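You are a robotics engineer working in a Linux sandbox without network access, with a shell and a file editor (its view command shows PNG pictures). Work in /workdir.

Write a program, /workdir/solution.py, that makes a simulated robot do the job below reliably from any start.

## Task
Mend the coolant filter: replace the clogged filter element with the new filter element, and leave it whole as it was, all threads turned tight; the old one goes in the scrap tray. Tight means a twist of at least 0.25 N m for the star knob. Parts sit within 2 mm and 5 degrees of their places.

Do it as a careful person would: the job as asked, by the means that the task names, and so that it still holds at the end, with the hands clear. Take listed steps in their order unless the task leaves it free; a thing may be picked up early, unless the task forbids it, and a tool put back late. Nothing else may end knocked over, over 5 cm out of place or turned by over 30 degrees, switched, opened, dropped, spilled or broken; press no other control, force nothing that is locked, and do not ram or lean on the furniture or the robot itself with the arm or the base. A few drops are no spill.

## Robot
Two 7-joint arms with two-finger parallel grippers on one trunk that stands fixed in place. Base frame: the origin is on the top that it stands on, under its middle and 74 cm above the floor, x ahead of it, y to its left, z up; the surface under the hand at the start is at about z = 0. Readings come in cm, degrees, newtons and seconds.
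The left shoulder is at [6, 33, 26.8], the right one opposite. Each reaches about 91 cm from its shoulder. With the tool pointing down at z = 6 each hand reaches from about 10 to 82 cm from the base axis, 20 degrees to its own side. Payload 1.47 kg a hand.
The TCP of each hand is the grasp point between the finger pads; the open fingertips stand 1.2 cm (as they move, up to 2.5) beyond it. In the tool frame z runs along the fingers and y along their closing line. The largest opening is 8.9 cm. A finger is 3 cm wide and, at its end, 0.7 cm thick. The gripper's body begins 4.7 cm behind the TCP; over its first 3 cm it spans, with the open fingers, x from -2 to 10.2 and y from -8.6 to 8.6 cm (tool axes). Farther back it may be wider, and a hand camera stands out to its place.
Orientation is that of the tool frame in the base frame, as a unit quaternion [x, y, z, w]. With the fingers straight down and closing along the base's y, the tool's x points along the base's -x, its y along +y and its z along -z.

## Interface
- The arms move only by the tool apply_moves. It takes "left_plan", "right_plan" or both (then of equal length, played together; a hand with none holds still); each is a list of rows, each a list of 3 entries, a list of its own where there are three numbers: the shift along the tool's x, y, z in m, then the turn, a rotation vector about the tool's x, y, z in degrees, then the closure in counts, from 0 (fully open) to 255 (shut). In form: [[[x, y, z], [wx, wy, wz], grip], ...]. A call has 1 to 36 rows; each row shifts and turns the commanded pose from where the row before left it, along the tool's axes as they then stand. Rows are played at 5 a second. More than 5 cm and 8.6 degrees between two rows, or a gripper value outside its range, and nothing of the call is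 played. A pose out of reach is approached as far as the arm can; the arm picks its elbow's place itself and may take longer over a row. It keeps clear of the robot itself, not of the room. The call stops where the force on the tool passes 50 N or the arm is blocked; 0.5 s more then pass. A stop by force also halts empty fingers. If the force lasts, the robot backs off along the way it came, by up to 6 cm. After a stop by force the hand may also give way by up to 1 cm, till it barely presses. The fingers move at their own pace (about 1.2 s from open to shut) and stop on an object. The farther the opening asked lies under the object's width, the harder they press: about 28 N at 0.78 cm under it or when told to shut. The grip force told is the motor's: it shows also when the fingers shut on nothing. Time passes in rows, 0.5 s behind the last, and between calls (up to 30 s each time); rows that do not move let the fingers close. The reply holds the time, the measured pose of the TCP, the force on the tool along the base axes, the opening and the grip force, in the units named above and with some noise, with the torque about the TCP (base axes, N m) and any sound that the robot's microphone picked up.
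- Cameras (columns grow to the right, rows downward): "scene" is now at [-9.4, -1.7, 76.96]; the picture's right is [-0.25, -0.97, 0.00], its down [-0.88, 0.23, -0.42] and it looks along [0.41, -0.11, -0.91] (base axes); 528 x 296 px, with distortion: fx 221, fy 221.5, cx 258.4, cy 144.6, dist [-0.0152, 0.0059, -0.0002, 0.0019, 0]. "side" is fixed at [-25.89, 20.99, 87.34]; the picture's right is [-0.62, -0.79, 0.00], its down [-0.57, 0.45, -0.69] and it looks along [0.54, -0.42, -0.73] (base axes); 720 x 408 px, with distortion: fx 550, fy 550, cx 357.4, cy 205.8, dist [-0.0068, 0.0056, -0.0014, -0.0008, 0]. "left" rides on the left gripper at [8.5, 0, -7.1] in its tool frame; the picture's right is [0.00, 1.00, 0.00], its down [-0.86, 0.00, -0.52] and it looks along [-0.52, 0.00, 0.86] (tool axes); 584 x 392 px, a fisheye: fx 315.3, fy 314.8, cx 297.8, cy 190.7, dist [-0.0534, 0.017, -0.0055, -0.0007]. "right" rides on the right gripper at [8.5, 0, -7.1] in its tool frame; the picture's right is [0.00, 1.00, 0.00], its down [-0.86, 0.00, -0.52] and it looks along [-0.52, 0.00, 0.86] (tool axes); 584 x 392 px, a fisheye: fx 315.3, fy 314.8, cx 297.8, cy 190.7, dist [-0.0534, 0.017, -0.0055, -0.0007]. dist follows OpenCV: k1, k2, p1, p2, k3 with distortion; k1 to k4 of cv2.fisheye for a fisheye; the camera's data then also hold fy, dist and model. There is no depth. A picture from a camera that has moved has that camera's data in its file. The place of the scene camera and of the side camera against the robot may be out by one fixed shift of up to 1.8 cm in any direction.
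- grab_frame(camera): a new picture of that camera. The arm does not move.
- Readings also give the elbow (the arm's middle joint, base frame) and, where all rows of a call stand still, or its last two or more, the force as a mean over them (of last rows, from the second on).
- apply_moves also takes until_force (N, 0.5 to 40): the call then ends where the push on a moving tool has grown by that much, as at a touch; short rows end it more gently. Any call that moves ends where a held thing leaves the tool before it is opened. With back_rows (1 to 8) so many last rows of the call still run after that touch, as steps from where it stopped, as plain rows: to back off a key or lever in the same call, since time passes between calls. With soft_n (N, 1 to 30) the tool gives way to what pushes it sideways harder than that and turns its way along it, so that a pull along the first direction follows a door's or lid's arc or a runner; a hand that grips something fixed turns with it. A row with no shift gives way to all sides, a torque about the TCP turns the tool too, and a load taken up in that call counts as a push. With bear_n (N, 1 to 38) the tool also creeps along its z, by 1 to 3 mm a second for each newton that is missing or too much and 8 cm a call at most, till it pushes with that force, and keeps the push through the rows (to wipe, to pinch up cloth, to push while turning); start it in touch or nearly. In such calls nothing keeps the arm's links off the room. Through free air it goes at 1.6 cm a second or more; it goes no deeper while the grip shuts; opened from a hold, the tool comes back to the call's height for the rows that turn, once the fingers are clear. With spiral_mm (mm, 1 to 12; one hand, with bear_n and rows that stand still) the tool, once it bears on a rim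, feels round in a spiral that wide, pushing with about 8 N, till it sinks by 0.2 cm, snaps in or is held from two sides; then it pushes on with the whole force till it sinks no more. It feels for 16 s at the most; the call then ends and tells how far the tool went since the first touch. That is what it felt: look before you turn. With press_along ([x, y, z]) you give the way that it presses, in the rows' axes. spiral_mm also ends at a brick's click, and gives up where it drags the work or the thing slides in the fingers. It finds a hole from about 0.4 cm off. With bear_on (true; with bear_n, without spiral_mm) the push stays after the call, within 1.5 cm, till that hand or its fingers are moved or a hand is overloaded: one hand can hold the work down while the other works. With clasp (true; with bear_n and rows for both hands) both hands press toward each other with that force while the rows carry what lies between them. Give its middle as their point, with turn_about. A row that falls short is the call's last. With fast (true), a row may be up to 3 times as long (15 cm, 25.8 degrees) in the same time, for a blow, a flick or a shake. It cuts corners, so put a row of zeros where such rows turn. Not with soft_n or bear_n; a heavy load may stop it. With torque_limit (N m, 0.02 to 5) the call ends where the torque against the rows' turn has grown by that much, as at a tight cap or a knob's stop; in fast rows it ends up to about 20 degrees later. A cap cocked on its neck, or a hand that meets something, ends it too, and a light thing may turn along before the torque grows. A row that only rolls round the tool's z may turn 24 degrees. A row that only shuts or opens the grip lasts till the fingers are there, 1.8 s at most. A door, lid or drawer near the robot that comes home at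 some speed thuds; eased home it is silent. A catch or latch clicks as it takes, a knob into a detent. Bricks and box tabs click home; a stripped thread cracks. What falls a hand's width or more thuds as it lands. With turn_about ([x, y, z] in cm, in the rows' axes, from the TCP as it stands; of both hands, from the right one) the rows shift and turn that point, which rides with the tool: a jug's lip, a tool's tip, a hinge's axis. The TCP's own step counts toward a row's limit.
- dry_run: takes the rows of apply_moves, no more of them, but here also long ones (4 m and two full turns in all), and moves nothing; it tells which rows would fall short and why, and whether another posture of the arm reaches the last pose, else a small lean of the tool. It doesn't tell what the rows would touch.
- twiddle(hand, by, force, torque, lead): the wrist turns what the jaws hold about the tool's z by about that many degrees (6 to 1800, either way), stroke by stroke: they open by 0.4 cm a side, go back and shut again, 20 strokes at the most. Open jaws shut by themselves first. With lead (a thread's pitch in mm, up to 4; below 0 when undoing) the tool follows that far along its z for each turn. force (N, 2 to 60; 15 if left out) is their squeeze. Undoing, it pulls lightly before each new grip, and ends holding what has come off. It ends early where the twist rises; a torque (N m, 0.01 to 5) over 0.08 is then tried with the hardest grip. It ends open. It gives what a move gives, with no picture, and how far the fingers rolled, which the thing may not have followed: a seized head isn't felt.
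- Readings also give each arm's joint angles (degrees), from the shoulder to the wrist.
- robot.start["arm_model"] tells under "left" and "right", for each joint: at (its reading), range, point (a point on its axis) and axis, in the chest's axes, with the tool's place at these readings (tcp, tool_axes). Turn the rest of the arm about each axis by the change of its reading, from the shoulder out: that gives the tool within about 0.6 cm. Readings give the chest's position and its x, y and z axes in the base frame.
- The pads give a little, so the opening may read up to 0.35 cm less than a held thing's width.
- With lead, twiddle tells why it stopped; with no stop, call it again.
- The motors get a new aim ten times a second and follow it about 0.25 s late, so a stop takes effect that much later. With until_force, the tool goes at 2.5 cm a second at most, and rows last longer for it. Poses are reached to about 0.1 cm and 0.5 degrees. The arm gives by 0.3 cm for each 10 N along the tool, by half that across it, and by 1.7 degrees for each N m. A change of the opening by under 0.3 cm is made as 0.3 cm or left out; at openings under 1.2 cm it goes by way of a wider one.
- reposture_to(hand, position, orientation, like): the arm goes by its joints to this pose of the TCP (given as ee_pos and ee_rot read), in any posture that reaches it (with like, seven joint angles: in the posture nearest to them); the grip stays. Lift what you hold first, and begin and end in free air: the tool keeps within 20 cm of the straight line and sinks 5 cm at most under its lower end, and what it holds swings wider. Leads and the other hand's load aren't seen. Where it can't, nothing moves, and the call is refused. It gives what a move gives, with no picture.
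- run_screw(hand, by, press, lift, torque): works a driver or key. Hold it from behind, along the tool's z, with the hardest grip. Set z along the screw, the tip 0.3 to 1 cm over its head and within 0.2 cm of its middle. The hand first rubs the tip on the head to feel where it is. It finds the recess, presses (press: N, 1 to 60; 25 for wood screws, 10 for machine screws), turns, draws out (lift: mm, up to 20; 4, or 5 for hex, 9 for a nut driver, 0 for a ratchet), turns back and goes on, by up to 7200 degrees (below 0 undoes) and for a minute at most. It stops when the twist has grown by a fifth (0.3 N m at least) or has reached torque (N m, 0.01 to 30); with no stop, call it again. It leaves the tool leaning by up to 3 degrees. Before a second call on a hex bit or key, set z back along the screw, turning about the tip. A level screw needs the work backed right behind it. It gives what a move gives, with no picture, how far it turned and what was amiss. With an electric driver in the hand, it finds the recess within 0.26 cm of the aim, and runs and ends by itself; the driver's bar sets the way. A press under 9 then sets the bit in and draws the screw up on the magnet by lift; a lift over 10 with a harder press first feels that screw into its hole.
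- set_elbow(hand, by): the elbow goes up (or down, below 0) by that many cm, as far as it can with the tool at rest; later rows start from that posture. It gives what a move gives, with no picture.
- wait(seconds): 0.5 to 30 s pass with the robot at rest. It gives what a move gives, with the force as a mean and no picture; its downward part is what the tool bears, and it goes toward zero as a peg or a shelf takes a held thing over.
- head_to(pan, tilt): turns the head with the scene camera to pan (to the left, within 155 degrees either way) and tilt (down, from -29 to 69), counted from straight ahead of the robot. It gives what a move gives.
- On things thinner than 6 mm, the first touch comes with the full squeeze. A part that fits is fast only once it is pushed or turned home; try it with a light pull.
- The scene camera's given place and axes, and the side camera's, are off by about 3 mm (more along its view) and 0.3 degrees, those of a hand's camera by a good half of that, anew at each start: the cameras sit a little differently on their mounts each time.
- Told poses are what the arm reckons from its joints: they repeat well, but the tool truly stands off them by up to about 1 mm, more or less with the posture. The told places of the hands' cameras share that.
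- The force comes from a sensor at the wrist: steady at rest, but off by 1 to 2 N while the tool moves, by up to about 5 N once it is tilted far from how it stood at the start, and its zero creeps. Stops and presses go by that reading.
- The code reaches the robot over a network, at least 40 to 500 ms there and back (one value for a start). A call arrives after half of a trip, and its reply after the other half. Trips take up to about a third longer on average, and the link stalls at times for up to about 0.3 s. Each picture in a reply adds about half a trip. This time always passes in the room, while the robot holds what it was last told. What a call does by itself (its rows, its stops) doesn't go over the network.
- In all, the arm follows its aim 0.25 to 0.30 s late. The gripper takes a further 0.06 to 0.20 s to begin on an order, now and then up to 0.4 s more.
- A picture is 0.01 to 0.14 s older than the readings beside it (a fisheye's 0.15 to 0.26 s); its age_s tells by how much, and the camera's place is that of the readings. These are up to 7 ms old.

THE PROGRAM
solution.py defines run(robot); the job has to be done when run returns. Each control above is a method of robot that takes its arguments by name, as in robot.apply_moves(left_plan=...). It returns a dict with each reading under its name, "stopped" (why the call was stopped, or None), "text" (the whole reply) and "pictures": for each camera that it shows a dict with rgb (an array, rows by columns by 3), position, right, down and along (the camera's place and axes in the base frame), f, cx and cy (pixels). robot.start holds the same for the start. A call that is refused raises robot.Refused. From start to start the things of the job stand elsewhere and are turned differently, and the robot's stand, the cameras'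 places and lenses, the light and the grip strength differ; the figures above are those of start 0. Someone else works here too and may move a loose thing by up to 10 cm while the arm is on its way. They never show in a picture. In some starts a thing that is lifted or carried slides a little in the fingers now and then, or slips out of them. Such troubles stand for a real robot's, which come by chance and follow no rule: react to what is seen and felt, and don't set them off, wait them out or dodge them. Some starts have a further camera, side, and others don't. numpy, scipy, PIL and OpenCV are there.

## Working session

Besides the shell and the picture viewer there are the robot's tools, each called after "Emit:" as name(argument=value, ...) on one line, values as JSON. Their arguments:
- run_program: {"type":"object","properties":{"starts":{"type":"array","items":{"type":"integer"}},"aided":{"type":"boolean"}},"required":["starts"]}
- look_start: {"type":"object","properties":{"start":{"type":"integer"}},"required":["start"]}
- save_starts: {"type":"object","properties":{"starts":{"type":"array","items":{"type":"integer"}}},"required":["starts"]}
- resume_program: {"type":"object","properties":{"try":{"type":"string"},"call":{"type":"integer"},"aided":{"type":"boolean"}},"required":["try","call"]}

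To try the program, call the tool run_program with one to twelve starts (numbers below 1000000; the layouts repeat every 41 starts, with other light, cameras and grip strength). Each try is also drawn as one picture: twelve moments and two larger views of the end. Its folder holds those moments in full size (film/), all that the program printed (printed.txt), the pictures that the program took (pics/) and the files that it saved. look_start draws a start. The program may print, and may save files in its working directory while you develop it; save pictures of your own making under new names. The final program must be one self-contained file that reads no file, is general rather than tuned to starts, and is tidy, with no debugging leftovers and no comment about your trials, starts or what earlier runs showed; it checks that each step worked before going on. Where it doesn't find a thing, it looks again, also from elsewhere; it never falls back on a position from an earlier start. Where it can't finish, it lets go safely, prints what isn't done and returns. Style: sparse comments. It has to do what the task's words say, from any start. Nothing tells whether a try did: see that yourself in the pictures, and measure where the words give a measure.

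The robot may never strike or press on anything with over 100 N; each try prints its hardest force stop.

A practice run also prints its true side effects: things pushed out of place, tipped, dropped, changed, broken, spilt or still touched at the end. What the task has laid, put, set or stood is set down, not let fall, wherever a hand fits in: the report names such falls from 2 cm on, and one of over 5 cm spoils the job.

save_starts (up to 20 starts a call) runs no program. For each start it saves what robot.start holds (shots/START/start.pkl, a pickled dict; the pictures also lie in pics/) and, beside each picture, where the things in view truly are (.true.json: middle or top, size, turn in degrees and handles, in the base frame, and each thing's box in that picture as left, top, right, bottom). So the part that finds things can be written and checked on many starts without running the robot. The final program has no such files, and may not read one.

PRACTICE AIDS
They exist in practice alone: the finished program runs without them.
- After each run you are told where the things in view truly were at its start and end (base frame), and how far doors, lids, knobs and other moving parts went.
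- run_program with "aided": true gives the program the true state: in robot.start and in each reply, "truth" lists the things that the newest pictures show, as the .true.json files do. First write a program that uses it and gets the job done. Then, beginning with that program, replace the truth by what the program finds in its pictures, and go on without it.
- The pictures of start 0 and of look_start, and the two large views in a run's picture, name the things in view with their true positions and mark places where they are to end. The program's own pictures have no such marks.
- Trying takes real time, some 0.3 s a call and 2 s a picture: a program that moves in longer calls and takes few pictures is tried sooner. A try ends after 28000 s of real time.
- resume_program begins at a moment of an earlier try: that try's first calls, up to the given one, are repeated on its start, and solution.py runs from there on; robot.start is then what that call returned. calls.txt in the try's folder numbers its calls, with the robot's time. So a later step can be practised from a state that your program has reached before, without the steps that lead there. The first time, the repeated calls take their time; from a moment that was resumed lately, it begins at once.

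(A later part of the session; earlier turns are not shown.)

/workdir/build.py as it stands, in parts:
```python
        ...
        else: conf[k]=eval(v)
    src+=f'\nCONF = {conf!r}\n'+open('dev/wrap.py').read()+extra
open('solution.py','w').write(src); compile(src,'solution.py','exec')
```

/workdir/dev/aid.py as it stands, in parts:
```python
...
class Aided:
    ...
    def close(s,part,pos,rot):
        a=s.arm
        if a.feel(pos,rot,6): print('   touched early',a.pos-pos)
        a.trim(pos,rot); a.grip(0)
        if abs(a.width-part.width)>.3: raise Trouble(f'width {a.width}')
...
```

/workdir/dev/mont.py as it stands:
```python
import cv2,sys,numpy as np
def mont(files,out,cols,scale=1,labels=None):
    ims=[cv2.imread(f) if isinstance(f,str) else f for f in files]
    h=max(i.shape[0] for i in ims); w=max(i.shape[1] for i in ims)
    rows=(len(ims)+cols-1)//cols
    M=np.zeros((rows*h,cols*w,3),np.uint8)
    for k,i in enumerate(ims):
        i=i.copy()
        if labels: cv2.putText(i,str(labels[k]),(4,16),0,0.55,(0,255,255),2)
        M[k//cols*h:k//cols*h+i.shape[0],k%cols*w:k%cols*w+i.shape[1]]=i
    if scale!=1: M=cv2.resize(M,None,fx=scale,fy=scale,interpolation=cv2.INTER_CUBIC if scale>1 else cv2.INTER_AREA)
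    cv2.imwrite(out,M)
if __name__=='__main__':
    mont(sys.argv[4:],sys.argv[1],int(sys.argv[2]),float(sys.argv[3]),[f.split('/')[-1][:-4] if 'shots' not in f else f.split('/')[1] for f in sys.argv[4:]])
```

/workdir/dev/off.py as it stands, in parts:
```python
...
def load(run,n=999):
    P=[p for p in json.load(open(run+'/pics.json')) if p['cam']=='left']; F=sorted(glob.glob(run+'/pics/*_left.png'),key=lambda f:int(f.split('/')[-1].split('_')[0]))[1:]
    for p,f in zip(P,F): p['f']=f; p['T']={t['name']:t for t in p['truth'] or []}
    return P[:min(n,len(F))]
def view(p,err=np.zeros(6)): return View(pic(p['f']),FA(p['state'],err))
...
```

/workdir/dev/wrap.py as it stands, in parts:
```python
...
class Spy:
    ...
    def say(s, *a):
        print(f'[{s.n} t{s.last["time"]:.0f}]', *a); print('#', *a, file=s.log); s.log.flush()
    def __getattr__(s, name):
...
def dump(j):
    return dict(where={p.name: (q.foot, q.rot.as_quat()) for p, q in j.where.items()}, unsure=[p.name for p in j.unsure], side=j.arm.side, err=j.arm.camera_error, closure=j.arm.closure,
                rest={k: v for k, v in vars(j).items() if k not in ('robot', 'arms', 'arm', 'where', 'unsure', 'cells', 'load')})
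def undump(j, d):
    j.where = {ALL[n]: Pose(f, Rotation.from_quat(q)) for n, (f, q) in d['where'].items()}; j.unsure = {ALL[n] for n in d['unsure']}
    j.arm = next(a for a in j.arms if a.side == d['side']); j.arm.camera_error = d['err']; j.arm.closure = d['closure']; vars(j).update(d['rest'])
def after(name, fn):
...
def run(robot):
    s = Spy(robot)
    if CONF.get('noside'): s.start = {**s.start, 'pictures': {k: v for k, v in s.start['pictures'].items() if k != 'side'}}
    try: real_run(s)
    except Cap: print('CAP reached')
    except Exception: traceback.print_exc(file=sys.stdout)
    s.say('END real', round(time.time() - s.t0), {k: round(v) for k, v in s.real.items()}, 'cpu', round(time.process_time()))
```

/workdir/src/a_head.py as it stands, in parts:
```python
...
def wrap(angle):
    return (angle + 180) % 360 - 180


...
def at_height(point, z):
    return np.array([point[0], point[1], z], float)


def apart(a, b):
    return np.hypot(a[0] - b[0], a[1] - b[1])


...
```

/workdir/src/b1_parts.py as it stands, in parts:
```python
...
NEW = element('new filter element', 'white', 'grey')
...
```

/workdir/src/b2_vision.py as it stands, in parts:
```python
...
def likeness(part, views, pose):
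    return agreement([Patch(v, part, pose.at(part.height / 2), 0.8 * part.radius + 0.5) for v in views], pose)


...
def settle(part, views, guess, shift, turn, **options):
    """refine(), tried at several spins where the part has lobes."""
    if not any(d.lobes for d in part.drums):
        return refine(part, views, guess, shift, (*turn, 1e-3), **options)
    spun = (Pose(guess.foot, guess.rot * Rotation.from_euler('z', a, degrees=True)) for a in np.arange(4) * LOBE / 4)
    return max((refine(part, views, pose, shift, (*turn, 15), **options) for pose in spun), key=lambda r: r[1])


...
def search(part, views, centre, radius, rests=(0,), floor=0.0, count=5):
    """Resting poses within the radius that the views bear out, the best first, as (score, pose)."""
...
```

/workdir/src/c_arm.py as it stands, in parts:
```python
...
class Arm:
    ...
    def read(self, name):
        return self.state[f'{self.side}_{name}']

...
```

Emit:
run_program(starts=[0,1,3,8,13,15,17,18,25,26,31,32], aided=true)

```text
start 0: the program ran to its end; ended at 79 s after 49 calls; force stops 0; side effects: none; picture: runs/015_start0/film.png
truly, at the start (base frame, cm): new filter element middle [12.4, -24.2, 3.2], turned -130.0 degrees; filter bowl middle [14.1, -0.7, 8.1], turned -45.0 degrees; sealing collar middle [14.1, -0.7, 13.2], turned -45.0 degrees; star knob middle [14.1, -0.7, 14.8], turned -45.0 degrees; filter scrap top [30.8, -11.7, 0.4], turned 175.0 degrees; leaflet middle [45.1, 15.7, 13.3], turned -56.0 degrees; white plug middle [40.0, -34.2, 0.6], turned -45.0 degrees; red plug middle [43.9, -38.1, 0.6], turned -45.0 degrees; yellow plug middle [47.8, -42.0, 0.6], turned -45.0 degrees; white air tube middle [50.1, -23.9, 0.4]; red air tube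 middle [53.9, -27.8, 0.4]; yellow air tube middle [57.8, -31.7, 0.4]; scrap tray middle [30.8, -11.7, 1.5], turned 175.0 degrees; white plug middle [60.4, -13.9, 0.6], turned -45.0 degrees; red plug middle [64.3, -17.7, 0.6], turned -45.0 degrees; yellow plug middle [68.2, -21.6, 0.6], turned -45.0 degrees
truly, at the end (base frame, cm): new filter element middle [12.4, -24.2, 3.2], turned -130.0 degrees; filter bowl middle [14.1, -0.7, 8.1], turned -45.0 degrees; sealing collar middle [14.1, -0.7, 13.2], turned -45.0 degrees; star knob middle [14.1, -0.7, 14.8], turned -45.0 degrees; filter scrap top [30.8, -11.7, 0.4], turned 175.0 degrees; scrap tray middle [30.8, -11.7, 1.5], turned 175.0 degrees; white plug middle [40.0, -34.2, 0.6], turned -45.0 degrees; red plug middle [43.9, -38.1, 0.6], turned -45.0 degrees; white air tube middle [50.1, -23.9, 0.4]
[0 t0] STEP 0 find the filter, the tray and the new element  real 0
[22 t40] axis [14.2  -0.73  0.  ] err [ 0.1  -0.03] cam [ 0.22 -0.17 -0.01] [-0.34 -0.11 -0.06]
[22 t40] tray [ 31.2  -12.23   0.4 ] [30.8, -11.7, 1.5]
[49 t77]   inspect new filter element [ 12.54 -24.54   3.2 ] -> [ 12.51 -24.3    3.21] err [ 0.11 -0.1   0.01] tilt 0/0
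[49 t77] seek new filter element [ 12.51 -24.3    3.21] err [ 0.11 -0.1   0.01] tilt 0/0
[49 t77] STEP 1 take off the star knob  real 184
Traceback (most recent call last):
  File "solution.py", line 1515, in run
    try: real_run(s)
         ~~~~~~~~^^^
  File "solution.py", line 1427, in run
    steps[0][1]()
    ~~~~~~~~~~~^^
  File "solution.py", line 1505, in one
    if i: pickle.dump((s.n, dump(self)), open(f'ck{i}.pkl', 'wb'))
          ~~~~~~~~~~~^^^^^^^^^^^^^^^^^^^^^^^^^^^^^^^^^^^^^^^^^^^^^
_pickle.PicklingError: Can't pickle <class '<run_path>.Space'>: import of module '<run_path>' failed
[49 t77] END real 184 {'apply_moves': 66, 'reposture_to': 10, 'dry_run': 49, 'grab_frame': 42, 'set_elbow': 2} cpu 16

start 1: the program ran to its end; ended at 31 s after 22 calls; force stops 0; side effects: none; picture: runs/015_start1/film.png
truly, at the start (base frame, cm): new filter element middle [15.2, -21.6, 3.2], turned -31.0 degrees; filter bowl middle [29.5, -10.5, 8.1], turned -90.0 degrees; sealing collar middle [29.5, -10.5, 13.2], turned -90.0 degrees; star knob middle [29.5, -10.5, 14.8], turned -90.0 degrees; filter scrap top [32.8, -31.0, 0.4], turned -97.0 degrees; white air tube middle [38.5, -52.3, 0.4]; scrap tray middle [32.8, -31.0, 1.5], turned -97.0 degrees; white plug middle [24.1, -52.5, 0.6], turned -90.0 degrees; red air tube middle [38.5, -57.8, 0.4]; leaflet middle [60.8, -18.1, 13.3], turned -80.0 degrees; red plug middle [24.1, -58.0, 0.6], turned -90.0 degrees; white plug middle [52.9, -52.5, 0.6], turned -90.0 degrees; yellow air tube middle [38.5, -63.3, 0.4]
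truly, at the end (base frame, cm): new filter element middle [15.2, -21.6, 3.2], turned -31.0 degrees; filter bowl middle [29.5, -10.5, 8.1], turned -90.0 degrees; sealing collar middle [29.5, -10.5, 13.2], turned -90.0 degrees; star knob middle [29.5, -10.5, 14.8], turned -90.0 degrees; filter scrap top [32.8, -31.0, 0.4], turned -97.0 degrees; scrap tray middle [32.8, -31.0, 1.5], turned -97.0 degrees; leaflet middle [60.8, -18.1, 13.3], turned -80.0 degrees
[0 t0] STEP 0 find the filter, the tray and the new element  real 0
[22 t31] axis [ 29.42 -10.49   0.  ] err [-0.08  0.01] cam [ 0.01 -0.02 -0.54] [-0.09  0.15  0.04]
[22 t31] tray [ 32.92 -31.49   0.4 ] [32.8, -31.0, 1.5]
[22 t31] STEP 1 take off the star knob  real 72
Traceback (most recent call last):
  File "solution.py", line 1515, in run
    try: real_run(s)
         ~~~~~~~~^^^
  File "solution.py", line 1427, in run
    steps[0][1]()
    ~~~~~~~~~~~^^
  File "solution.py", line 1505, in one
    if i: pickle.dump((s.n, dump(self)), open(f'ck{i}.pkl', 'wb'))
          ~~~~~~~~~~~^^^^^^^^^^^^^^^^^^^^^^^^^^^^^^^^^^^^^^^^^^^^^
_pickle.PicklingError: Can't pickle <class '<run_path>.Space'>: import of module '<run_path>' failed
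[22 t31] END real 72 {'apply_moves': 33, 'reposture_to': 7, 'dry_run': 3, 'grab_frame': 22} cpu 8

start 3: the program ran to its end; ended at 34 s after 22 calls; force stops 0; side effects: none; picture: runs/015_start3/film.png
truly, at the start (base frame, cm): new filter element middle [6.6, -18.3, 3.2], turned 2.0 degrees; filter bowl middle [19.5, -0.5, 8.1], turned -90.0 degrees; sealing collar middle [19.5, -0.5, 13.2], turned -90.0 degrees; star knob middle [19.5, -0.5, 14.8], turned -90.0 degrees; filter scrap top [27.4, -20.3, 0.4], turned -88.0 degrees; leaflet middle [52.6, -2.1, 13.3], turned -96.0 degrees; red plug middle [42.9, -48.0, 0.6], turned -90.0 degrees; yellow plug middle [42.9, -53.5, 0.6], turned -90.0 degrees; white plug middle [42.9, -42.5, 0.6], turned -90.0 degrees; scrap tray middle [27.4, -20.3, 1.5], turned -88.0 degrees; tube chart middle [57.3, -69.5, 13.3], turned -90.0 degrees; red air tube middle [28.5, -47.8, 0.4]; yellow air tube middle [28.5, -53.3, 0.4]; white air tube middle [28.5, -42.3, 0.4]
truly, at the end (base frame, cm): new filter element middle [6.6, -18.3, 3.2], turned 2.0 degrees; filter bowl middle [19.5, -0.5, 8.1], turned -90.0 degrees; sealing collar middle [19.5, -0.5, 13.2], turned -90.0 degrees; star knob middle [19.5, -0.5, 14.8], turned -90.0 degrees; filter scrap top [27.4, -20.3, 0.4], turned -88.0 degrees; scrap tray middle [27.4, -20.3, 1.5], turned -88.0 degrees; leaflet middle [52.6, -2.1, 13.3], turned -96.0 degrees
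[0 t0] STEP 0 find the filter, the tray and the new element  real 0
[22 t34] axis [19.5  -0.61  0.  ] err [-0.   -0.11] cam [-0.07 -0.05 -0.21] [-0.08 -0.13  0.06]
[22 t34] tray [ 27.5  -20.61   0.4 ] [27.4, -20.3, 1.5]
[22 t34] STEP 1 take off the star knob  real 73
Traceback (most recent call last):
  File "solution.py", line 1515, in run
    try: real_run(s)
         ~~~~~~~~^^^
  File "solution.py", line 1427, in run
    steps[0][1]()
    ~~~~~~~~~~~^^
  File "solution.py", line 1505, in one
    if i: pickle.dump((s.n, dump(self)), open(f'ck{i}.pkl', 'wb'))
          ~~~~~~~~~~~^^^^^^^^^^^^^^^^^^^^^^^^^^^^^^^^^^^^^^^^^^^^^
_pickle.PicklingError: Can't pickle <class '<run_path>.Space'>: import of module '<run_path>' failed
[22 t34] END real 73 {'apply_moves': 36, 'reposture_to': 7, 'dry_run': 4, 'grab_frame': 20} cpu 7

start 8: the program ran to its end; ended at 33 s after 22 calls; force stops 0; side effects: none; picture: runs/015_start8/film.png
truly, at the start (base frame, cm): new filter element middle [35.6, -9.7, 3.2], turned -60.0 degrees; filter bowl middle [24.5, -5.5, 8.1], turned -90.0 degrees; sealing collar middle [24.5, -5.5, 13.2], turned -90.0 degrees; star knob middle [24.5, -5.5, 14.8], turned -90.0 degrees; filter scrap top [23.5, -27.5, 0.4], turned -58.0 degrees; leaflet middle [56.9, -3.3, 13.3], turned -75.0 degrees; red plug middle [47.9, -53.0, 0.6], turned -90.0 degrees; white plug middle [47.9, -47.5, 0.6], turned -90.0 degrees; yellow plug middle [47.9, -58.5, 0.6], turned -90.0 degrees; red air tube middle [33.5, -52.8, 0.4]; white air tube middle [33.5, -47.3, 0.4]; yellow air tube middle [33.5, -58.3, 0.4]
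truly, at the end (base frame, cm): new filter element middle [35.6, -9.7, 3.2], turned -60.0 degrees; filter bowl middle [24.5, -5.5, 8.1], turned -90.0 degrees; sealing collar middle [24.5, -5.5, 13.2], turned -90.0 degrees; star knob middle [24.5, -5.5, 14.8], turned -90.0 degrees; filter scrap top [23.5, -27.5, 0.4], turned -58.0 degrees; scrap tray middle [23.5, -27.5, 1.5], turned -58.0 degrees; leaflet middle [56.9, -3.3, 13.3], turned -75.0 degrees
[0 t0] STEP 0 find the filter, the tray and the new element  real 0
[22 t33] axis [24.45 -5.52  0.  ] err [-0.05 -0.02] cam [-0.13 -0.23 -0.01] [-0.17  0.07  0.04]
[22 t33] tray [ 23.45 -28.02   0.4 ] [23.5, -27.5, 1.5]
[22 t33] STEP 1 take off the star knob  real 76
Traceback (most recent call last):
  File "solution.py", line 1515, in run
    try: real_run(s)
         ~~~~~~~~^^^
  File "solution.py", line 1427, in run
    steps[0][1]()
    ~~~~~~~~~~~^^
  File "solution.py", line 1505, in one
    if i: pickle.dump((s.n, dump(self)), open(f'ck{i}.pkl', 'wb'))
          ~~~~~~~~~~~^^^^^^^^^^^^^^^^^^^^^^^^^^^^^^^^^^^^^^^^^^^^^
_pickle.PicklingError: Can't pickle <class '<run_path>.Space'>: import of module '<run_path>' failed
[22 t33] END real 76 {'apply_moves': 34, 'reposture_to': 7, 'dry_run': 4, 'grab_frame': 24} cpu 7

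start 13: the program ran to its end; ended at 39 s after 22 calls; force stops 0; side effects: none; picture: runs/015_start13/film.png
truly, at the start (base frame, cm): new filter element middle [1.3, -12.7, 3.2], turned 65.0 degrees; filter bowl middle [19.5, -0.5, 8.1], turned -90.0 degrees; sealing collar middle [19.5, -0.5, 13.2], turned -90.0 degrees; star knob middle [19.5, -0.5, 14.8], turned -90.0 degrees; filter scrap top [18.2, -21.7, 0.4], turned -99.0 degrees; white air tube middle [28.5, -42.3, 0.4]; white plug middle [42.9, -42.5, 0.6], turned -90.0 degrees; red air tube middle [28.5, -47.8, 0.4]; leaflet middle [55.6, 0.9, 13.3], turned -89.0 degrees; red plug middle [42.9, -48.0, 0.6], turned -90.0 degrees; scrap tray middle [18.2, -21.7, 1.5], turned -99.0 degrees; white plug middle [14.1, -42.5, 0.6], turned -90.0 degrees; yellow air tube middle [28.5, -53.3, 0.4]; yellow plug middle [42.9, -53.5, 0.6], turned -90.0 degrees; red plug middle [14.1, -48.0, 0.6], turned -90.0 degrees; yellow plug middle [14.1, -53.5, 0.6], turned -90.0 degrees
truly, at the end (base frame, cm): new filter element middle [1.3, -12.7, 3.2], turned 65.0 degrees; filter bowl middle [19.5, -0.5, 8.1], turned -90.0 degrees; sealing collar middle [19.5, -0.5, 13.2], turned -90.0 degrees; star knob middle [19.5, -0.5, 14.8], turned -90.0 degrees; filter scrap top [18.2, -21.7, 0.4], turned -99.0 degrees; scrap tray middle [18.2, -21.7, 1.5], turned -99.0 degrees; leaflet middle [55.6, 0.9, 13.3], turned -89.0 degrees
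[0 t0] STEP 0 find the filter, the tray and the new element  real 0
[22 t38] axis [19.45 -0.43  0.  ] err [-0.05  0.07] cam [-0.01  0.01 -0.07] [-0.32  0.07  0.13]
[22 t38] tray [ 17.95 -22.43   0.4 ] [18.2, -21.7, 1.5]
[22 t38] STEP 1 take off the star knob  real 78
Traceback (most recent call last):
  File "solution.py", line 1515, in run
    try: real_run(s)
         ~~~~~~~~^^^
  File "solution.py", line 1427, in run
    steps[0][1]()
    ~~~~~~~~~~~^^
  File "solution.py", line 1505, in one
    if i: pickle.dump((s.n, dump(self)), open(f'ck{i}.pkl', 'wb'))
          ~~~~~~~~~~~^^^^^^^^^^^^^^^^^^^^^^^^^^^^^^^^^^^^^^^^^^^^^
_pickle.PicklingError: Can't pickle <class '<run_path>.Space'>: import of module '<run_path>' failed
[22 t38] END real 78 {'apply_moves': 38, 'reposture_to': 9, 'dry_run': 5, 'grab_frame': 20} cpu 7

start 15: the program ran to its end; ended at 33 s after 22 calls; force stops 0; side effects: none; picture: runs/015_start15/film.png
truly, at the start (base frame, cm): new filter element middle [4.6, -18.4, 3.2], turned 53.0 degrees; filter bowl middle [24.5, -5.5, 8.1], turned -90.0 degrees; sealing collar middle [24.5, -5.5, 13.2], turned -90.0 degrees; star knob middle [24.5, -5.5, 14.8], turned -90.0 degrees; filter scrap top [32.9, -25.5, 0.4], turned -105.0 degrees; leaflet middle [57.3, -9.6, 13.3], turned -75.0 degrees; white air tube middle [33.5, -47.3, 0.4]; white plug middle [47.9, -47.5, 0.6], turned -90.0 degrees; scrap tray middle [32.9, -25.5, 1.5], turned -105.0 degrees; red air tube middle [33.5, -52.8, 0.4]; red plug middle [47.9, -53.0, 0.6], turned -90.0 degrees
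truly, at the end (base frame, cm): new filter element middle [4.6, -18.4, 3.2], turned 53.0 degrees; filter bowl middle [24.5, -5.5, 8.1], turned -90.0 degrees; sealing collar middle [24.5, -5.5, 13.2], turned -90.0 degrees; star knob middle [24.5, -5.5, 14.8], turned -90.0 degrees; filter scrap top [32.9, -25.5, 0.4], turned -105.0 degrees; scrap tray middle [32.9, -25.5, 1.5], turned -105.0 degrees; leaflet middle [57.3, -9.6, 13.3], turned -75.0 degrees
[0 t0] STEP 0 find the filter, the tray and the new element  real 0
[22 t33] axis [24.49 -5.55  0.  ] err [-0.01 -0.05] cam [ 0.1   0.05 -0.07] [-0.23  0.06  0.1 ]
[22 t33] tray [ 32.99 -26.05   0.4 ] [32.9, -25.5, 1.5]
[22 t33] STEP 1 take off the star knob  real 68
Traceback (most recent call last):
  File "solution.py", line 1515, in run
    try: real_run(s)
         ~~~~~~~~^^^
  File "solution.py", line 1427, in run
    steps[0][1]()
    ~~~~~~~~~~~^^
  File "solution.py", line 1505, in one
    if i: pickle.dump((s.n, dump(self)), open(f'ck{i}.pkl', 'wb'))
          ~~~~~~~~~~~^^^^^^^^^^^^^^^^^^^^^^^^^^^^^^^^^^^^^^^^^^^^^
_pickle.PicklingError: Can't pickle <class '<run_path>.Space'>: import of module '<run_path>' failed
[22 t33] END real 68 {'apply_moves': 34, 'reposture_to': 7, 'dry_run': 3, 'grab_frame': 16} cpu 7

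start 17: the program ran to its end; ended at 36 s after 22 calls; force stops 0; side effects: none; picture: runs/015_start17/film.png
truly, at the start (base frame, cm): new filter element middle [1.2, -20.7, 3.2], turned -29.0 degrees; filter bowl middle [19.5, -0.5, 8.1], turned -90.0 degrees; sealing collar middle [19.5, -0.5, 13.2], turned -90.0 degrees; star knob middle [19.5, -0.5, 14.8], turned -90.0 degrees; filter scrap top [29.8, -15.7, 0.4], turned -55.0 degrees; white plug middle [42.9, -42.5, 0.6], turned -90.0 degrees; red plug middle [42.9, -48.0, 0.6], turned -90.0 degrees; white air tube middle [28.5, -42.3, 0.4]; red air tube middle [28.5, -47.8, 0.4]; yellow plug middle [42.9, -53.5, 0.6], turned -90.0 degrees; yellow air tube middle [28.5, -53.3, 0.4]
truly, at the end (base frame, cm): new filter element middle [1.2, -20.7, 3.2], turned -29.0 degrees; filter bowl middle [19.5, -0.5, 8.1], turned -90.0 degrees; sealing collar middle [19.5, -0.5, 13.2], turned -90.0 degrees; star knob middle [19.5, -0.5, 14.8], turned -90.0 degrees; filter scrap top [29.8, -15.7, 0.4], turned -55.0 degrees; scrap tray middle [29.8, -15.7, 1.5], turned -55.0 degrees; leaflet middle [56.8, -16.1, 13.3], turned -90.0 degrees
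[0 t0] STEP 0 find the filter, the tray and the new element  real 0
[22 t35] axis [19.5  -0.47  0.  ] err [0.   0.03] cam [ 0.16 -0.13  0.07] [-0.36  0.15  0.03]
[22 t35] tray [ 30.   -15.97   0.4 ] [29.8, -15.7, 1.5]
[22 t35] STEP 1 take off the star knob  real 75
Traceback (most recent call last):
  File "solution.py", line 1515, in run
    try: real_run(s)
         ~~~~~~~~^^^
  File "solution.py", line 1427, in run
    steps[0][1]()
    ~~~~~~~~~~~^^
  File "solution.py", line 1505, in one
    if i: pickle.dump((s.n, dump(self)), open(f'ck{i}.pkl', 'wb'))
          ~~~~~~~~~~~^^^^^^^^^^^^^^^^^^^^^^^^^^^^^^^^^^^^^^^^^^^^^
_pickle.PicklingError: Can't pickle <class '<run_path>.Space'>: import of module '<run_path>' failed
[22 t35] END real 75 {'apply_moves': 35, 'reposture_to': 7, 'dry_run': 5, 'grab_frame': 21} cpu 7

start 18: the program ran to its end; ended at 41 s after 22 calls; force stops 0; side effects: none; picture: runs/015_start18/film.png
truly, at the start (base frame, cm): new filter element middle [43.1, 49.1, 3.2], turned -96.0 degrees; filter bowl middle [29.5, 49.5, 8.1], turned -90.0 degrees; sealing collar middle [29.5, 49.5, 13.2], turned -90.0 degrees; star knob middle [29.5, 49.5, 14.8], turned -90.0 degrees; filter scrap top [23.9, 29.5, 0.4], turned -124.0 degrees; red plug middle [52.9, 2.0, 0.6], turned -90.0 degrees; white plug middle [52.9, 7.5, 0.6], turned -90.0 degrees; yellow plug middle [52.9, -3.5, 0.6], turned -90.0 degrees; red air tube middle [38.5, 2.2, 0.4]; white air tube middle [38.5, 7.7, 0.4]; yellow air tube middle [38.5, -3.3, 0.4]; tube chart middle [67.4, -19.5, 13.3], turned -90.0 degrees; red plug middle [24.1, 2.0, 0.6], turned -90.0 degrees; white plug middle [24.1, 7.5, 0.6], turned -90.0 degrees; yellow plug middle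 [24.1, -3.5, 0.6], turned -90.0 degrees
truly, at the end (base frame, cm): new filter element middle [43.1, 49.1, 3.2], turned -96.0 degrees; filter bowl middle [29.5, 49.5, 8.1], turned -90.0 degrees; sealing collar middle [29.5, 49.5, 13.2], turned -90.0 degrees; star knob middle [29.5, 49.5, 14.8], turned -90.0 degrees; filter scrap top [23.9, 29.5, 0.4], turned -124.0 degrees; scrap tray middle [23.9, 29.5, 1.5], turned -124.0 degrees; leaflet middle [62.7, 41.6, 13.3], turned -96.0 degrees
[0 t0] STEP 0 find the filter, the tray and the new element  real 0
[22 t41] axis [29.51 49.53  0.  ] err [0.01 0.03] cam [ 0.21 -0.02  0.04] [-0.2   0.2   0.04]
[22 t41] tray [24.01 29.53  0.4 ] [23.9, 29.5, 1.5]
[22 t41] STEP 1 take off the star knob  real 84
Traceback (most recent call last):
  File "solution.py", line 1515, in run
    try: real_run(s)
         ~~~~~~~~^^^
  File "solution.py", line 1427, in run
    steps[0][1]()
    ~~~~~~~~~~~^^
  File "solution.py", line 1505, in one
    if i: pickle.dump((s.n, dump(self)), open(f'ck{i}.pkl', 'wb'))
          ~~~~~~~~~~~^^^^^^^^^^^^^^^^^^^^^^^^^^^^^^^^^^^^^^^^^^^^^
_pickle.PicklingError: Can't pickle <class '<run_path>.Space'>: import of module '<run_path>' failed
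[22 t41] END real 84 {'apply_moves': 35, 'reposture_to': 10, 'dry_run': 6, 'grab_frame': 25} cpu 7

start 25: the program ran to its end; ended at 57 s after 31 calls; force stops 0; side effects: none; picture: runs/015_start25/film.png
truly, at the start (base frame, cm): new filter element middle [18.9, 5.5, 3.2], turned -6.0 degrees; filter bowl middle [14.1, -0.7, 8.1], turned -45.0 degrees; sealing collar middle [14.1, -0.7, 13.2], turned -45.0 degrees; star knob middle [14.1, -0.7, 14.8], turned -45.0 degrees; filter scrap top [20.7, -18.4, 0.4], turned -123.0 degrees; leaflet middle [53.8, 13.9, 13.3], turned -48.0 degrees; scrap tray middle [20.7, -18.4, 1.5], turned -123.0 degrees; white plug middle [40.0, -34.2, 0.6], turned -45.0 degrees; white air tube middle [50.1, -23.9, 0.4]; red plug middle [43.9, -38.1, 0.6], turned -45.0 degrees
truly, at the end (base frame, cm): new filter element middle [18.9, 5.5, 3.2], turned -6.0 degrees; filter bowl middle [14.1, -0.7, 8.1], turned -45.0 degrees; sealing collar middle [14.1, -0.7, 13.2], turned -45.0 degrees; star knob middle [14.1, -0.7, 14.8], turned -45.0 degrees; filter scrap top [20.7, -18.4, 0.4], turned -123.0 degrees; scrap tray middle [20.7, -18.4, 1.5], turned -123.0 degrees; leaflet middle [53.8, 13.9, 13.3], turned -48.0 degrees
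[0 t0] STEP 0 find the filter, the tray and the new element  real 0
[31 t56] axis [14.16 -0.73  0.  ] err [ 0.06 -0.03] cam [ 0.06  0.02 -0.27] [-0.07  0.07  0.04]
[31 t56] tray [ 21.16 -18.73   0.4 ] [20.7, -18.4, 1.5]
[31 t56] STEP 1 take off the star knob  real 114
Traceback (most recent call last):
  File "solution.py", line 1515, in run
    try: real_run(s)
         ~~~~~~~~^^^
  File "solution.py", line 1427, in run
    steps[0][1]()
    ~~~~~~~~~~~^^
  File "solution.py", line 1505, in one
    if i: pickle.dump((s.n, dump(self)), open(f'ck{i}.pkl', 'wb'))
          ~~~~~~~~~~~^^^^^^^^^^^^^^^^^^^^^^^^^^^^^^^^^^^^^^^^^^^^^
_pickle.PicklingError: Can't pickle <class '<run_path>.Space'>: import of module '<run_path>' failed
[31 t56] END real 114 {'apply_moves': 52, 'reposture_to': 9, 'dry_run': 11, 'grab_frame': 34} cpu 8

start 26: the program ran to its end; ended at 38 s after 22 calls; force stops 0; side effects: none; picture: runs/015_start26/film.png
truly, at the start (base frame, cm): new filter element middle [3.2, -9.6, 3.2], turned 73.0 degrees; filter bowl middle [19.5, -0.5, 8.1], turned -90.0 degrees; sealing collar middle [19.5, -0.5, 13.2], turned -90.0 degrees; star knob middle [19.5, -0.5, 14.8], turned -90.0 degrees; filter scrap top [27.0, -15.6, 0.4], turned -76.0 degrees; leaflet middle [55.5, -16.3, 13.3], turned -88.0 degrees; scrap tray middle [27.0, -15.6, 1.5], turned -76.0 degrees; white air tube middle [28.5, -42.3, 0.4]; white plug middle [42.9, -42.5, 0.6], turned -90.0 degrees; red air tube middle [28.5, -47.8, 0.4]; red plug middle [42.9, -48.0, 0.6], turned -90.0 degrees
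truly, at the end (base frame, cm): new filter element middle [3.2, -9.6, 3.2], turned 73.0 degrees; filter bowl middle [19.5, -0.5, 8.1], turned -90.0 degrees; sealing collar middle [19.5, -0.5, 13.2], turned -90.0 degrees; star knob middle [19.5, -0.5, 14.8], turned -90.0 degrees; filter scrap top [27.0, -15.6, 0.4], turned -76.0 degrees; scrap tray middle [27.0, -15.6, 1.5], turned -76.0 degrees; leaflet middle [55.5, -16.3, 13.3], turned -88.0 degrees
[0 t0] STEP 0 find the filter, the tray and the new element  real 0
[22 t37] axis [19.48 -0.6   0.  ] err [-0.02 -0.1 ] cam [ 0.08  0.   -0.19] [-0.24 -0.02 -0.02]
[22 t37] tray [ 26.98 -16.1    0.4 ] [27.0, -15.6, 1.5]
[22 t37] STEP 1 take off the star knob  real 78
Traceback (most recent call last):
  File "solution.py", line 1515, in run
    try: real_run(s)
         ~~~~~~~~^^^
  File "solution.py", line 1427, in run
    steps[0][1]()
    ~~~~~~~~~~~^^
  File "solution.py", line 1505, in one
    if i: pickle.dump((s.n, dump(self)), open(f'ck{i}.pkl', 'wb'))
          ~~~~~~~~~~~^^^^^^^^^^^^^^^^^^^^^^^^^^^^^^^^^^^^^^^^^^^^^
_pickle.PicklingError: Can't pickle <class '<run_path>.Space'>: import of module '<run_path>' failed
[22 t37] END real 78 {'apply_moves': 37, 'reposture_to': 9, 'dry_run': 5, 'grab_frame': 21} cpu 7

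start 31: the program ran to its end; ended at 39 s after 23 calls; force stops 0; side effects: none; picture: runs/015_start31/film.png
truly, at the start (base frame, cm): new filter element middle [16.5, 30.1, 3.2], turned 157.0 degrees; filter bowl middle [29.5, 49.5, 8.1], turned -90.0 degrees; sealing collar middle [29.5, 49.5, 13.2], turned -90.0 degrees; star knob middle [29.5, 49.5, 14.8], turned -90.0 degrees; filter scrap top [30.4, 29.1, 0.4], turned -104.0 degrees; leaflet middle [56.8, 47.1, 13.3], turned -98.0 degrees
truly, at the end (base frame, cm): new filter element middle [16.5, 30.1, 3.2], turned 157.0 degrees; filter bowl middle [29.5, 49.5, 8.1], turned -90.0 degrees; sealing collar middle [29.5, 49.5, 13.2], turned -90.0 degrees; star knob middle [29.5, 49.5, 14.8], turned -90.0 degrees; filter scrap top [30.4, 29.1, 0.4], turned -104.0 degrees; scrap tray middle [30.4, 29.1, 1.5], turned -104.0 degrees; leaflet middle [56.8, 47.1, 13.3], turned -98.0 degrees
[0 t0] STEP 0 find the filter, the tray and the new element  real 0
[23 t38] axis [29.43 49.49  0.  ] err [-0.07 -0.01] cam [-0.08 -0.13 -0.48] [-0.2   0.13  0.09]
[23 t38] tray [30.43 28.49  0.4 ] [30.4, 29.1, 1.5]
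[23 t38] STEP 1 take off the star knob  real 81
Traceback (most recent call last):
  File "solution.py", line 1515, in run
    try: real_run(s)
         ~~~~~~~~^^^
  File "solution.py", line 1427, in run
    steps[0][1]()
    ~~~~~~~~~~~^^
  File "solution.py", line 1505, in one
    if i: pickle.dump((s.n, dump(self)), open(f'ck{i}.pkl', 'wb'))
          ~~~~~~~~~~~^^^^^^^^^^^^^^^^^^^^^^^^^^^^^^^^^^^^^^^^^^^^^
_pickle.PicklingError: Can't pickle <class '<run_path>.Space'>: import of module '<run_path>' failed
[23 t38] END real 81 {'apply_moves': 34, 'reposture_to': 9, 'dry_run': 5, 'grab_frame': 23, 'set_elbow': 2} cpu 7

start 32: the program ran to its end; ended at 145 s after 74 calls; force stops 0; side effects: none; picture: runs/015_start32/film.png
truly, at the start (base frame, cm): new filter element middle [9.6, -21.7, 3.2], turned 80.0 degrees; filter bowl middle [24.5, -5.5, 8.1], turned -90.0 degrees; sealing collar middle [24.5, -5.5, 13.2], turned -90.0 degrees; star knob middle [24.5, -5.5, 14.8], turned -90.0 degrees; filter scrap top [26.0, -24.0, 0.4], turned -91.0 degrees; leaflet middle [52.7, -2.9, 13.3], turned -79.0 degrees; white air tube middle [33.5, -47.3, 0.4]; red air tube middle [33.5, -52.8, 0.4]; white plug middle [47.9, -47.5, 0.6], turned -90.0 degrees; red plug middle [47.9, -53.0, 0.6], turned -90.0 degrees; yellow air tube middle [33.5, -58.3, 0.4]; white plug middle [19.1, -47.5, 0.6], turned -90.0 degrees; yellow plug middle [47.9, -58.5, 0.6], turned -90.0 degrees; red plug middle [19.1, -53.0, 0.6], turned -90.0 degrees; scrap tray middle [26.0, -24.0, 1.5], turned -91.0 degrees; yellow plug middle [19.1, -58.5, 0.6], turned -90.0 degrees
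truly, at the end (base frame, cm): new filter element middle [9.6, -21.7, 3.2], turned 80.0 degrees; filter bowl middle [24.5, -5.5, 8.1], turned -90.0 degrees; sealing collar middle [24.5, -5.5, 13.2], turned -90.0 degrees; star knob middle [24.5, -5.5, 14.8], turned -90.0 degrees; filter scrap top [26.0, -24.0, 0.4], turned -91.0 degrees; scrap tray middle [26.0, -24.0, 1.5], turned -91.0 degrees; white plug middle [19.1, -47.5, 0.6], turned -90.0 degrees; red plug middle [19.1, -53.0, 0.6], turned -90.0 degrees
[0 t0] STEP 0 find the filter, the tray and the new element  real 0
[22 t40] axis [24.54 -5.49  0.  ] err [0.04 0.01] cam [ 0.08 -0.03 -0.17] [-0.3   0.08  0.05]
[22 t40] tray [ 26.04 -24.49   0.4 ] [26.0, -24.0, 1.5]
[49 t101]   inspect new filter element [ 9.99 -6.99  2.2 ] -> None truth ([9.6, -21.7, 3.2], 0)
[52 t107]   inspect new filter element [43.61  5.55  3.2 ] -> None truth ([9.6, -21.7, 3.2], 0)
[74 t142]   inspect new filter element [  9.57 -21.83   3.2 ] -> [  9.62 -21.75   3.21] err [ 0.02 -0.05  0.01] tilt 0/0
[74 t142] seek new filter element [  9.62 -21.75   3.21] err [ 0.02 -0.05  0.01] tilt 0/0
[74 t142] STEP 1 take off the star knob  real 286
Traceback (most recent call last):
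  File "solution.py", line 1515, in run
    try: real_run(s)
         ~~~~~~~~^^^
  File "solution.py", line 1427, in run
    steps[0][1]()
    ~~~~~~~~~~~^^
  File "solution.py", line 1505, in one
    if i: pickle.dump((s.n, dump(self)), open(f'ck{i}.pkl', 'wb'))
          ~~~~~~~~~~~^^^^^^^^^^^^^^^^^^^^^^^^^^^^^^^^^^^^^^^^^^^^^
_pickle.PicklingError: Can't pickle <class '<run_path>.Space'>: import of module '<run_path>' failed
[74 t142] END real 286 {'apply_moves': 125, 'reposture_to': 8, 'dry_run': 52, 'grab_frame': 71} cpu 26
```

```bash
cd /workdir; python3 - <<'E'
s=open('dev/wrap.py').read()
s=s.replace("'unsure', 'cells', 'load')})","'unsure', 'space', 'load', 'spoilt_moves')}, free=j.space.free)").replace("vars(j).update(d['rest'])","vars(j).update(d['rest']); j.space.free = d['free']")
s=s.replace("""        print(f'[{s.n} t{s.last["time"]:.0f}]', *a); print('#', *a, file=s.log); s.log.flush()""","""        print(f'[{s.n} t{s.last["time"]:.0f}]', *a, flush=True); print('#', *a, file=s.log); s.log.flush()""")
s=s.replace("    s = Spy(robot)\n","    out = sys.stdout; sys.stdout = open('notes.txt', 'w'); s = Spy(robot)\n")
s+="    sys.stdout.close(); sys.stdout = out; print(''.join(l[:110].rstrip() + '\\n' for l in open('notes.txt') if not l.startswith(('[', '  ')))[-500:])\n"
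open('dev/wrap.py','w').write(s)
E
cat > dev/v9.py <<'E'
from off import *
for run in sorted(glob.glob('runs/015_*'))+['runs/014_start2','runs/014_start5','runs/014_start14']:
    P=load(run); k=[i for i,p in enumerate(P) if 'find_filter' in p['label']][-6:]; err=np.array(P[min(k[-1]+1,len(P)-1)]['err']); V=[view(P[i],err) for i in k]; T={}
    for p in P[:9]: T={**p['T'],**T}
    ax=at_height(T['filter bowl']['centre'],0); out=[]
    for sc,po in search(NEW,V[:3],ax,45,count=8)[:5]:
        p2,q=settle(NEW,V,po,(.5,.5,.02),(.01,.01)); d=apart(p2.foot,T[NEW.name]['centre'])
        if d<1.5 or sc>.2: out.append(f"{'*' if d<1.5 else ' '}{sc:.2f}/{likeness(NEW,V,p2):.2f}/q{q:.2f}"+(f'({d:.2f})' if d<1.5 else str(po.foot[:2].round())))
    print(run[9:],*out)
E
python3 dev/v9.py
```

```text
start0 *0.62/0.65/q0.64(0.33)  0.36/0.33/q0.22[  6. -29.]  0.32/0.30/q0.17[  4. -28.]  0.25/0.17/q0.16[19. -2.]  0.22/0.20/q0.14[27. 26.]
start1 *0.65/0.64/q0.67(0.24)  0.31/0.28/q0.14[-3.  6.]  0.27/0.22/q0.16[49. -1.]  0.26/0.21/q0.11[ 50. -10.]  0.25/0.17/q0.15[ 27. -14.]
start13 *0.61/0.58/q0.55(0.12)  0.30/0.28/q0.25[10. 33.]  0.28/0.23/q0.33[10. 30.]  0.23/0.15/q0.22[18.  4.]  0.20/0.15/q0.17[17. -4.]
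start15 *0.62/0.62/q0.51(0.30)  0.37/0.34/q0.28[  9. -30.]  0.30/0.30/q0.29[  8. -35.]  0.28/0.29/q0.29[11. 30.]  0.23/0.16/q0.13[22. -2.]
start17 *0.58/0.57/q0.43(0.44)  0.33/0.24/q0.16[-18.  10.]  0.29/0.28/q0.19[ 1. -3.]  0.25/0.26/q0.22[10. 33.]  0.24/0.23/q0.21[10. 30.]
start18 *0.72/0.73/q0.47(0.31)  0.37/0.37/q0.20[10. 35.]  0.37/0.34/q0.19[ 8. 37.]  0.21/0.19/q0.16[56. 61.]  0.20/0.17/q0.17[58. 20.]
start25 *0.82/0.83/q0.62(0.08)  0.25/0.17/q0.13[19. -2.]
start26 *0.64/0.67/q0.65(0.18)  0.32/0.31/q0.30[ 1. -3.]  0.27/0.21/q0.13[-22.  11.]  0.26/0.29/q0.23[10. 34.]  0.23/0.24/q0.17[10. 29.]
start3 *0.70/0.67/q0.62(0.19)  0.32/0.29/q0.27[-0. -3.]  0.32/0.33/q0.26[10. 33.]  0.31/0.29/q0.36[10. 30.]  0.22/0.15/q0.11[-23.  11.]
start31 *0.74/0.75/q0.65(0.14)  0.35/0.32/q0.16[ 8. 38.]  0.31/0.29/q0.22[10. 36.]  0.24/0.23/q0.29[48. 40.]  0.21/0.16/q0.10[26. 47.]
start32 *0.57/0.57/q0.72(0.14)  0.35/0.35/q0.23[  9. -30.]  0.31/0.30/q0.25[11. 30.]  0.28/0.29/q0.15[  7. -37.]  0.21/0.15/q0.17[23. -1.]
start8 *0.83/0.80/q0.60(0.10)  0.36/0.34/q0.18[  8. -30.]  0.30/0.32/q0.10[11. 30.]  0.23/0.16/q0.18[23. -1.]  0.23/0.16/q0.12[22. -9.]
start2 *0.76/0.79/q0.75(0.05)  0.41/0.39/q0.20[10. 35.]  0.23/0.16/q0.09[26. 47.]  0.21/0.15/q0.09[34. 47.]  0.20/0.14/q0.24[55. 39.]
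start5 *0.80/0.76/q0.67(0.06)  0.22/0.21/q0.10[ 39. -18.]  0.21/0.16/q0.14[ 12. -14.]
start14 *0.77/0.78/q0.78(0.26)  0.23/0.15/q0.17[19. -3.]
```

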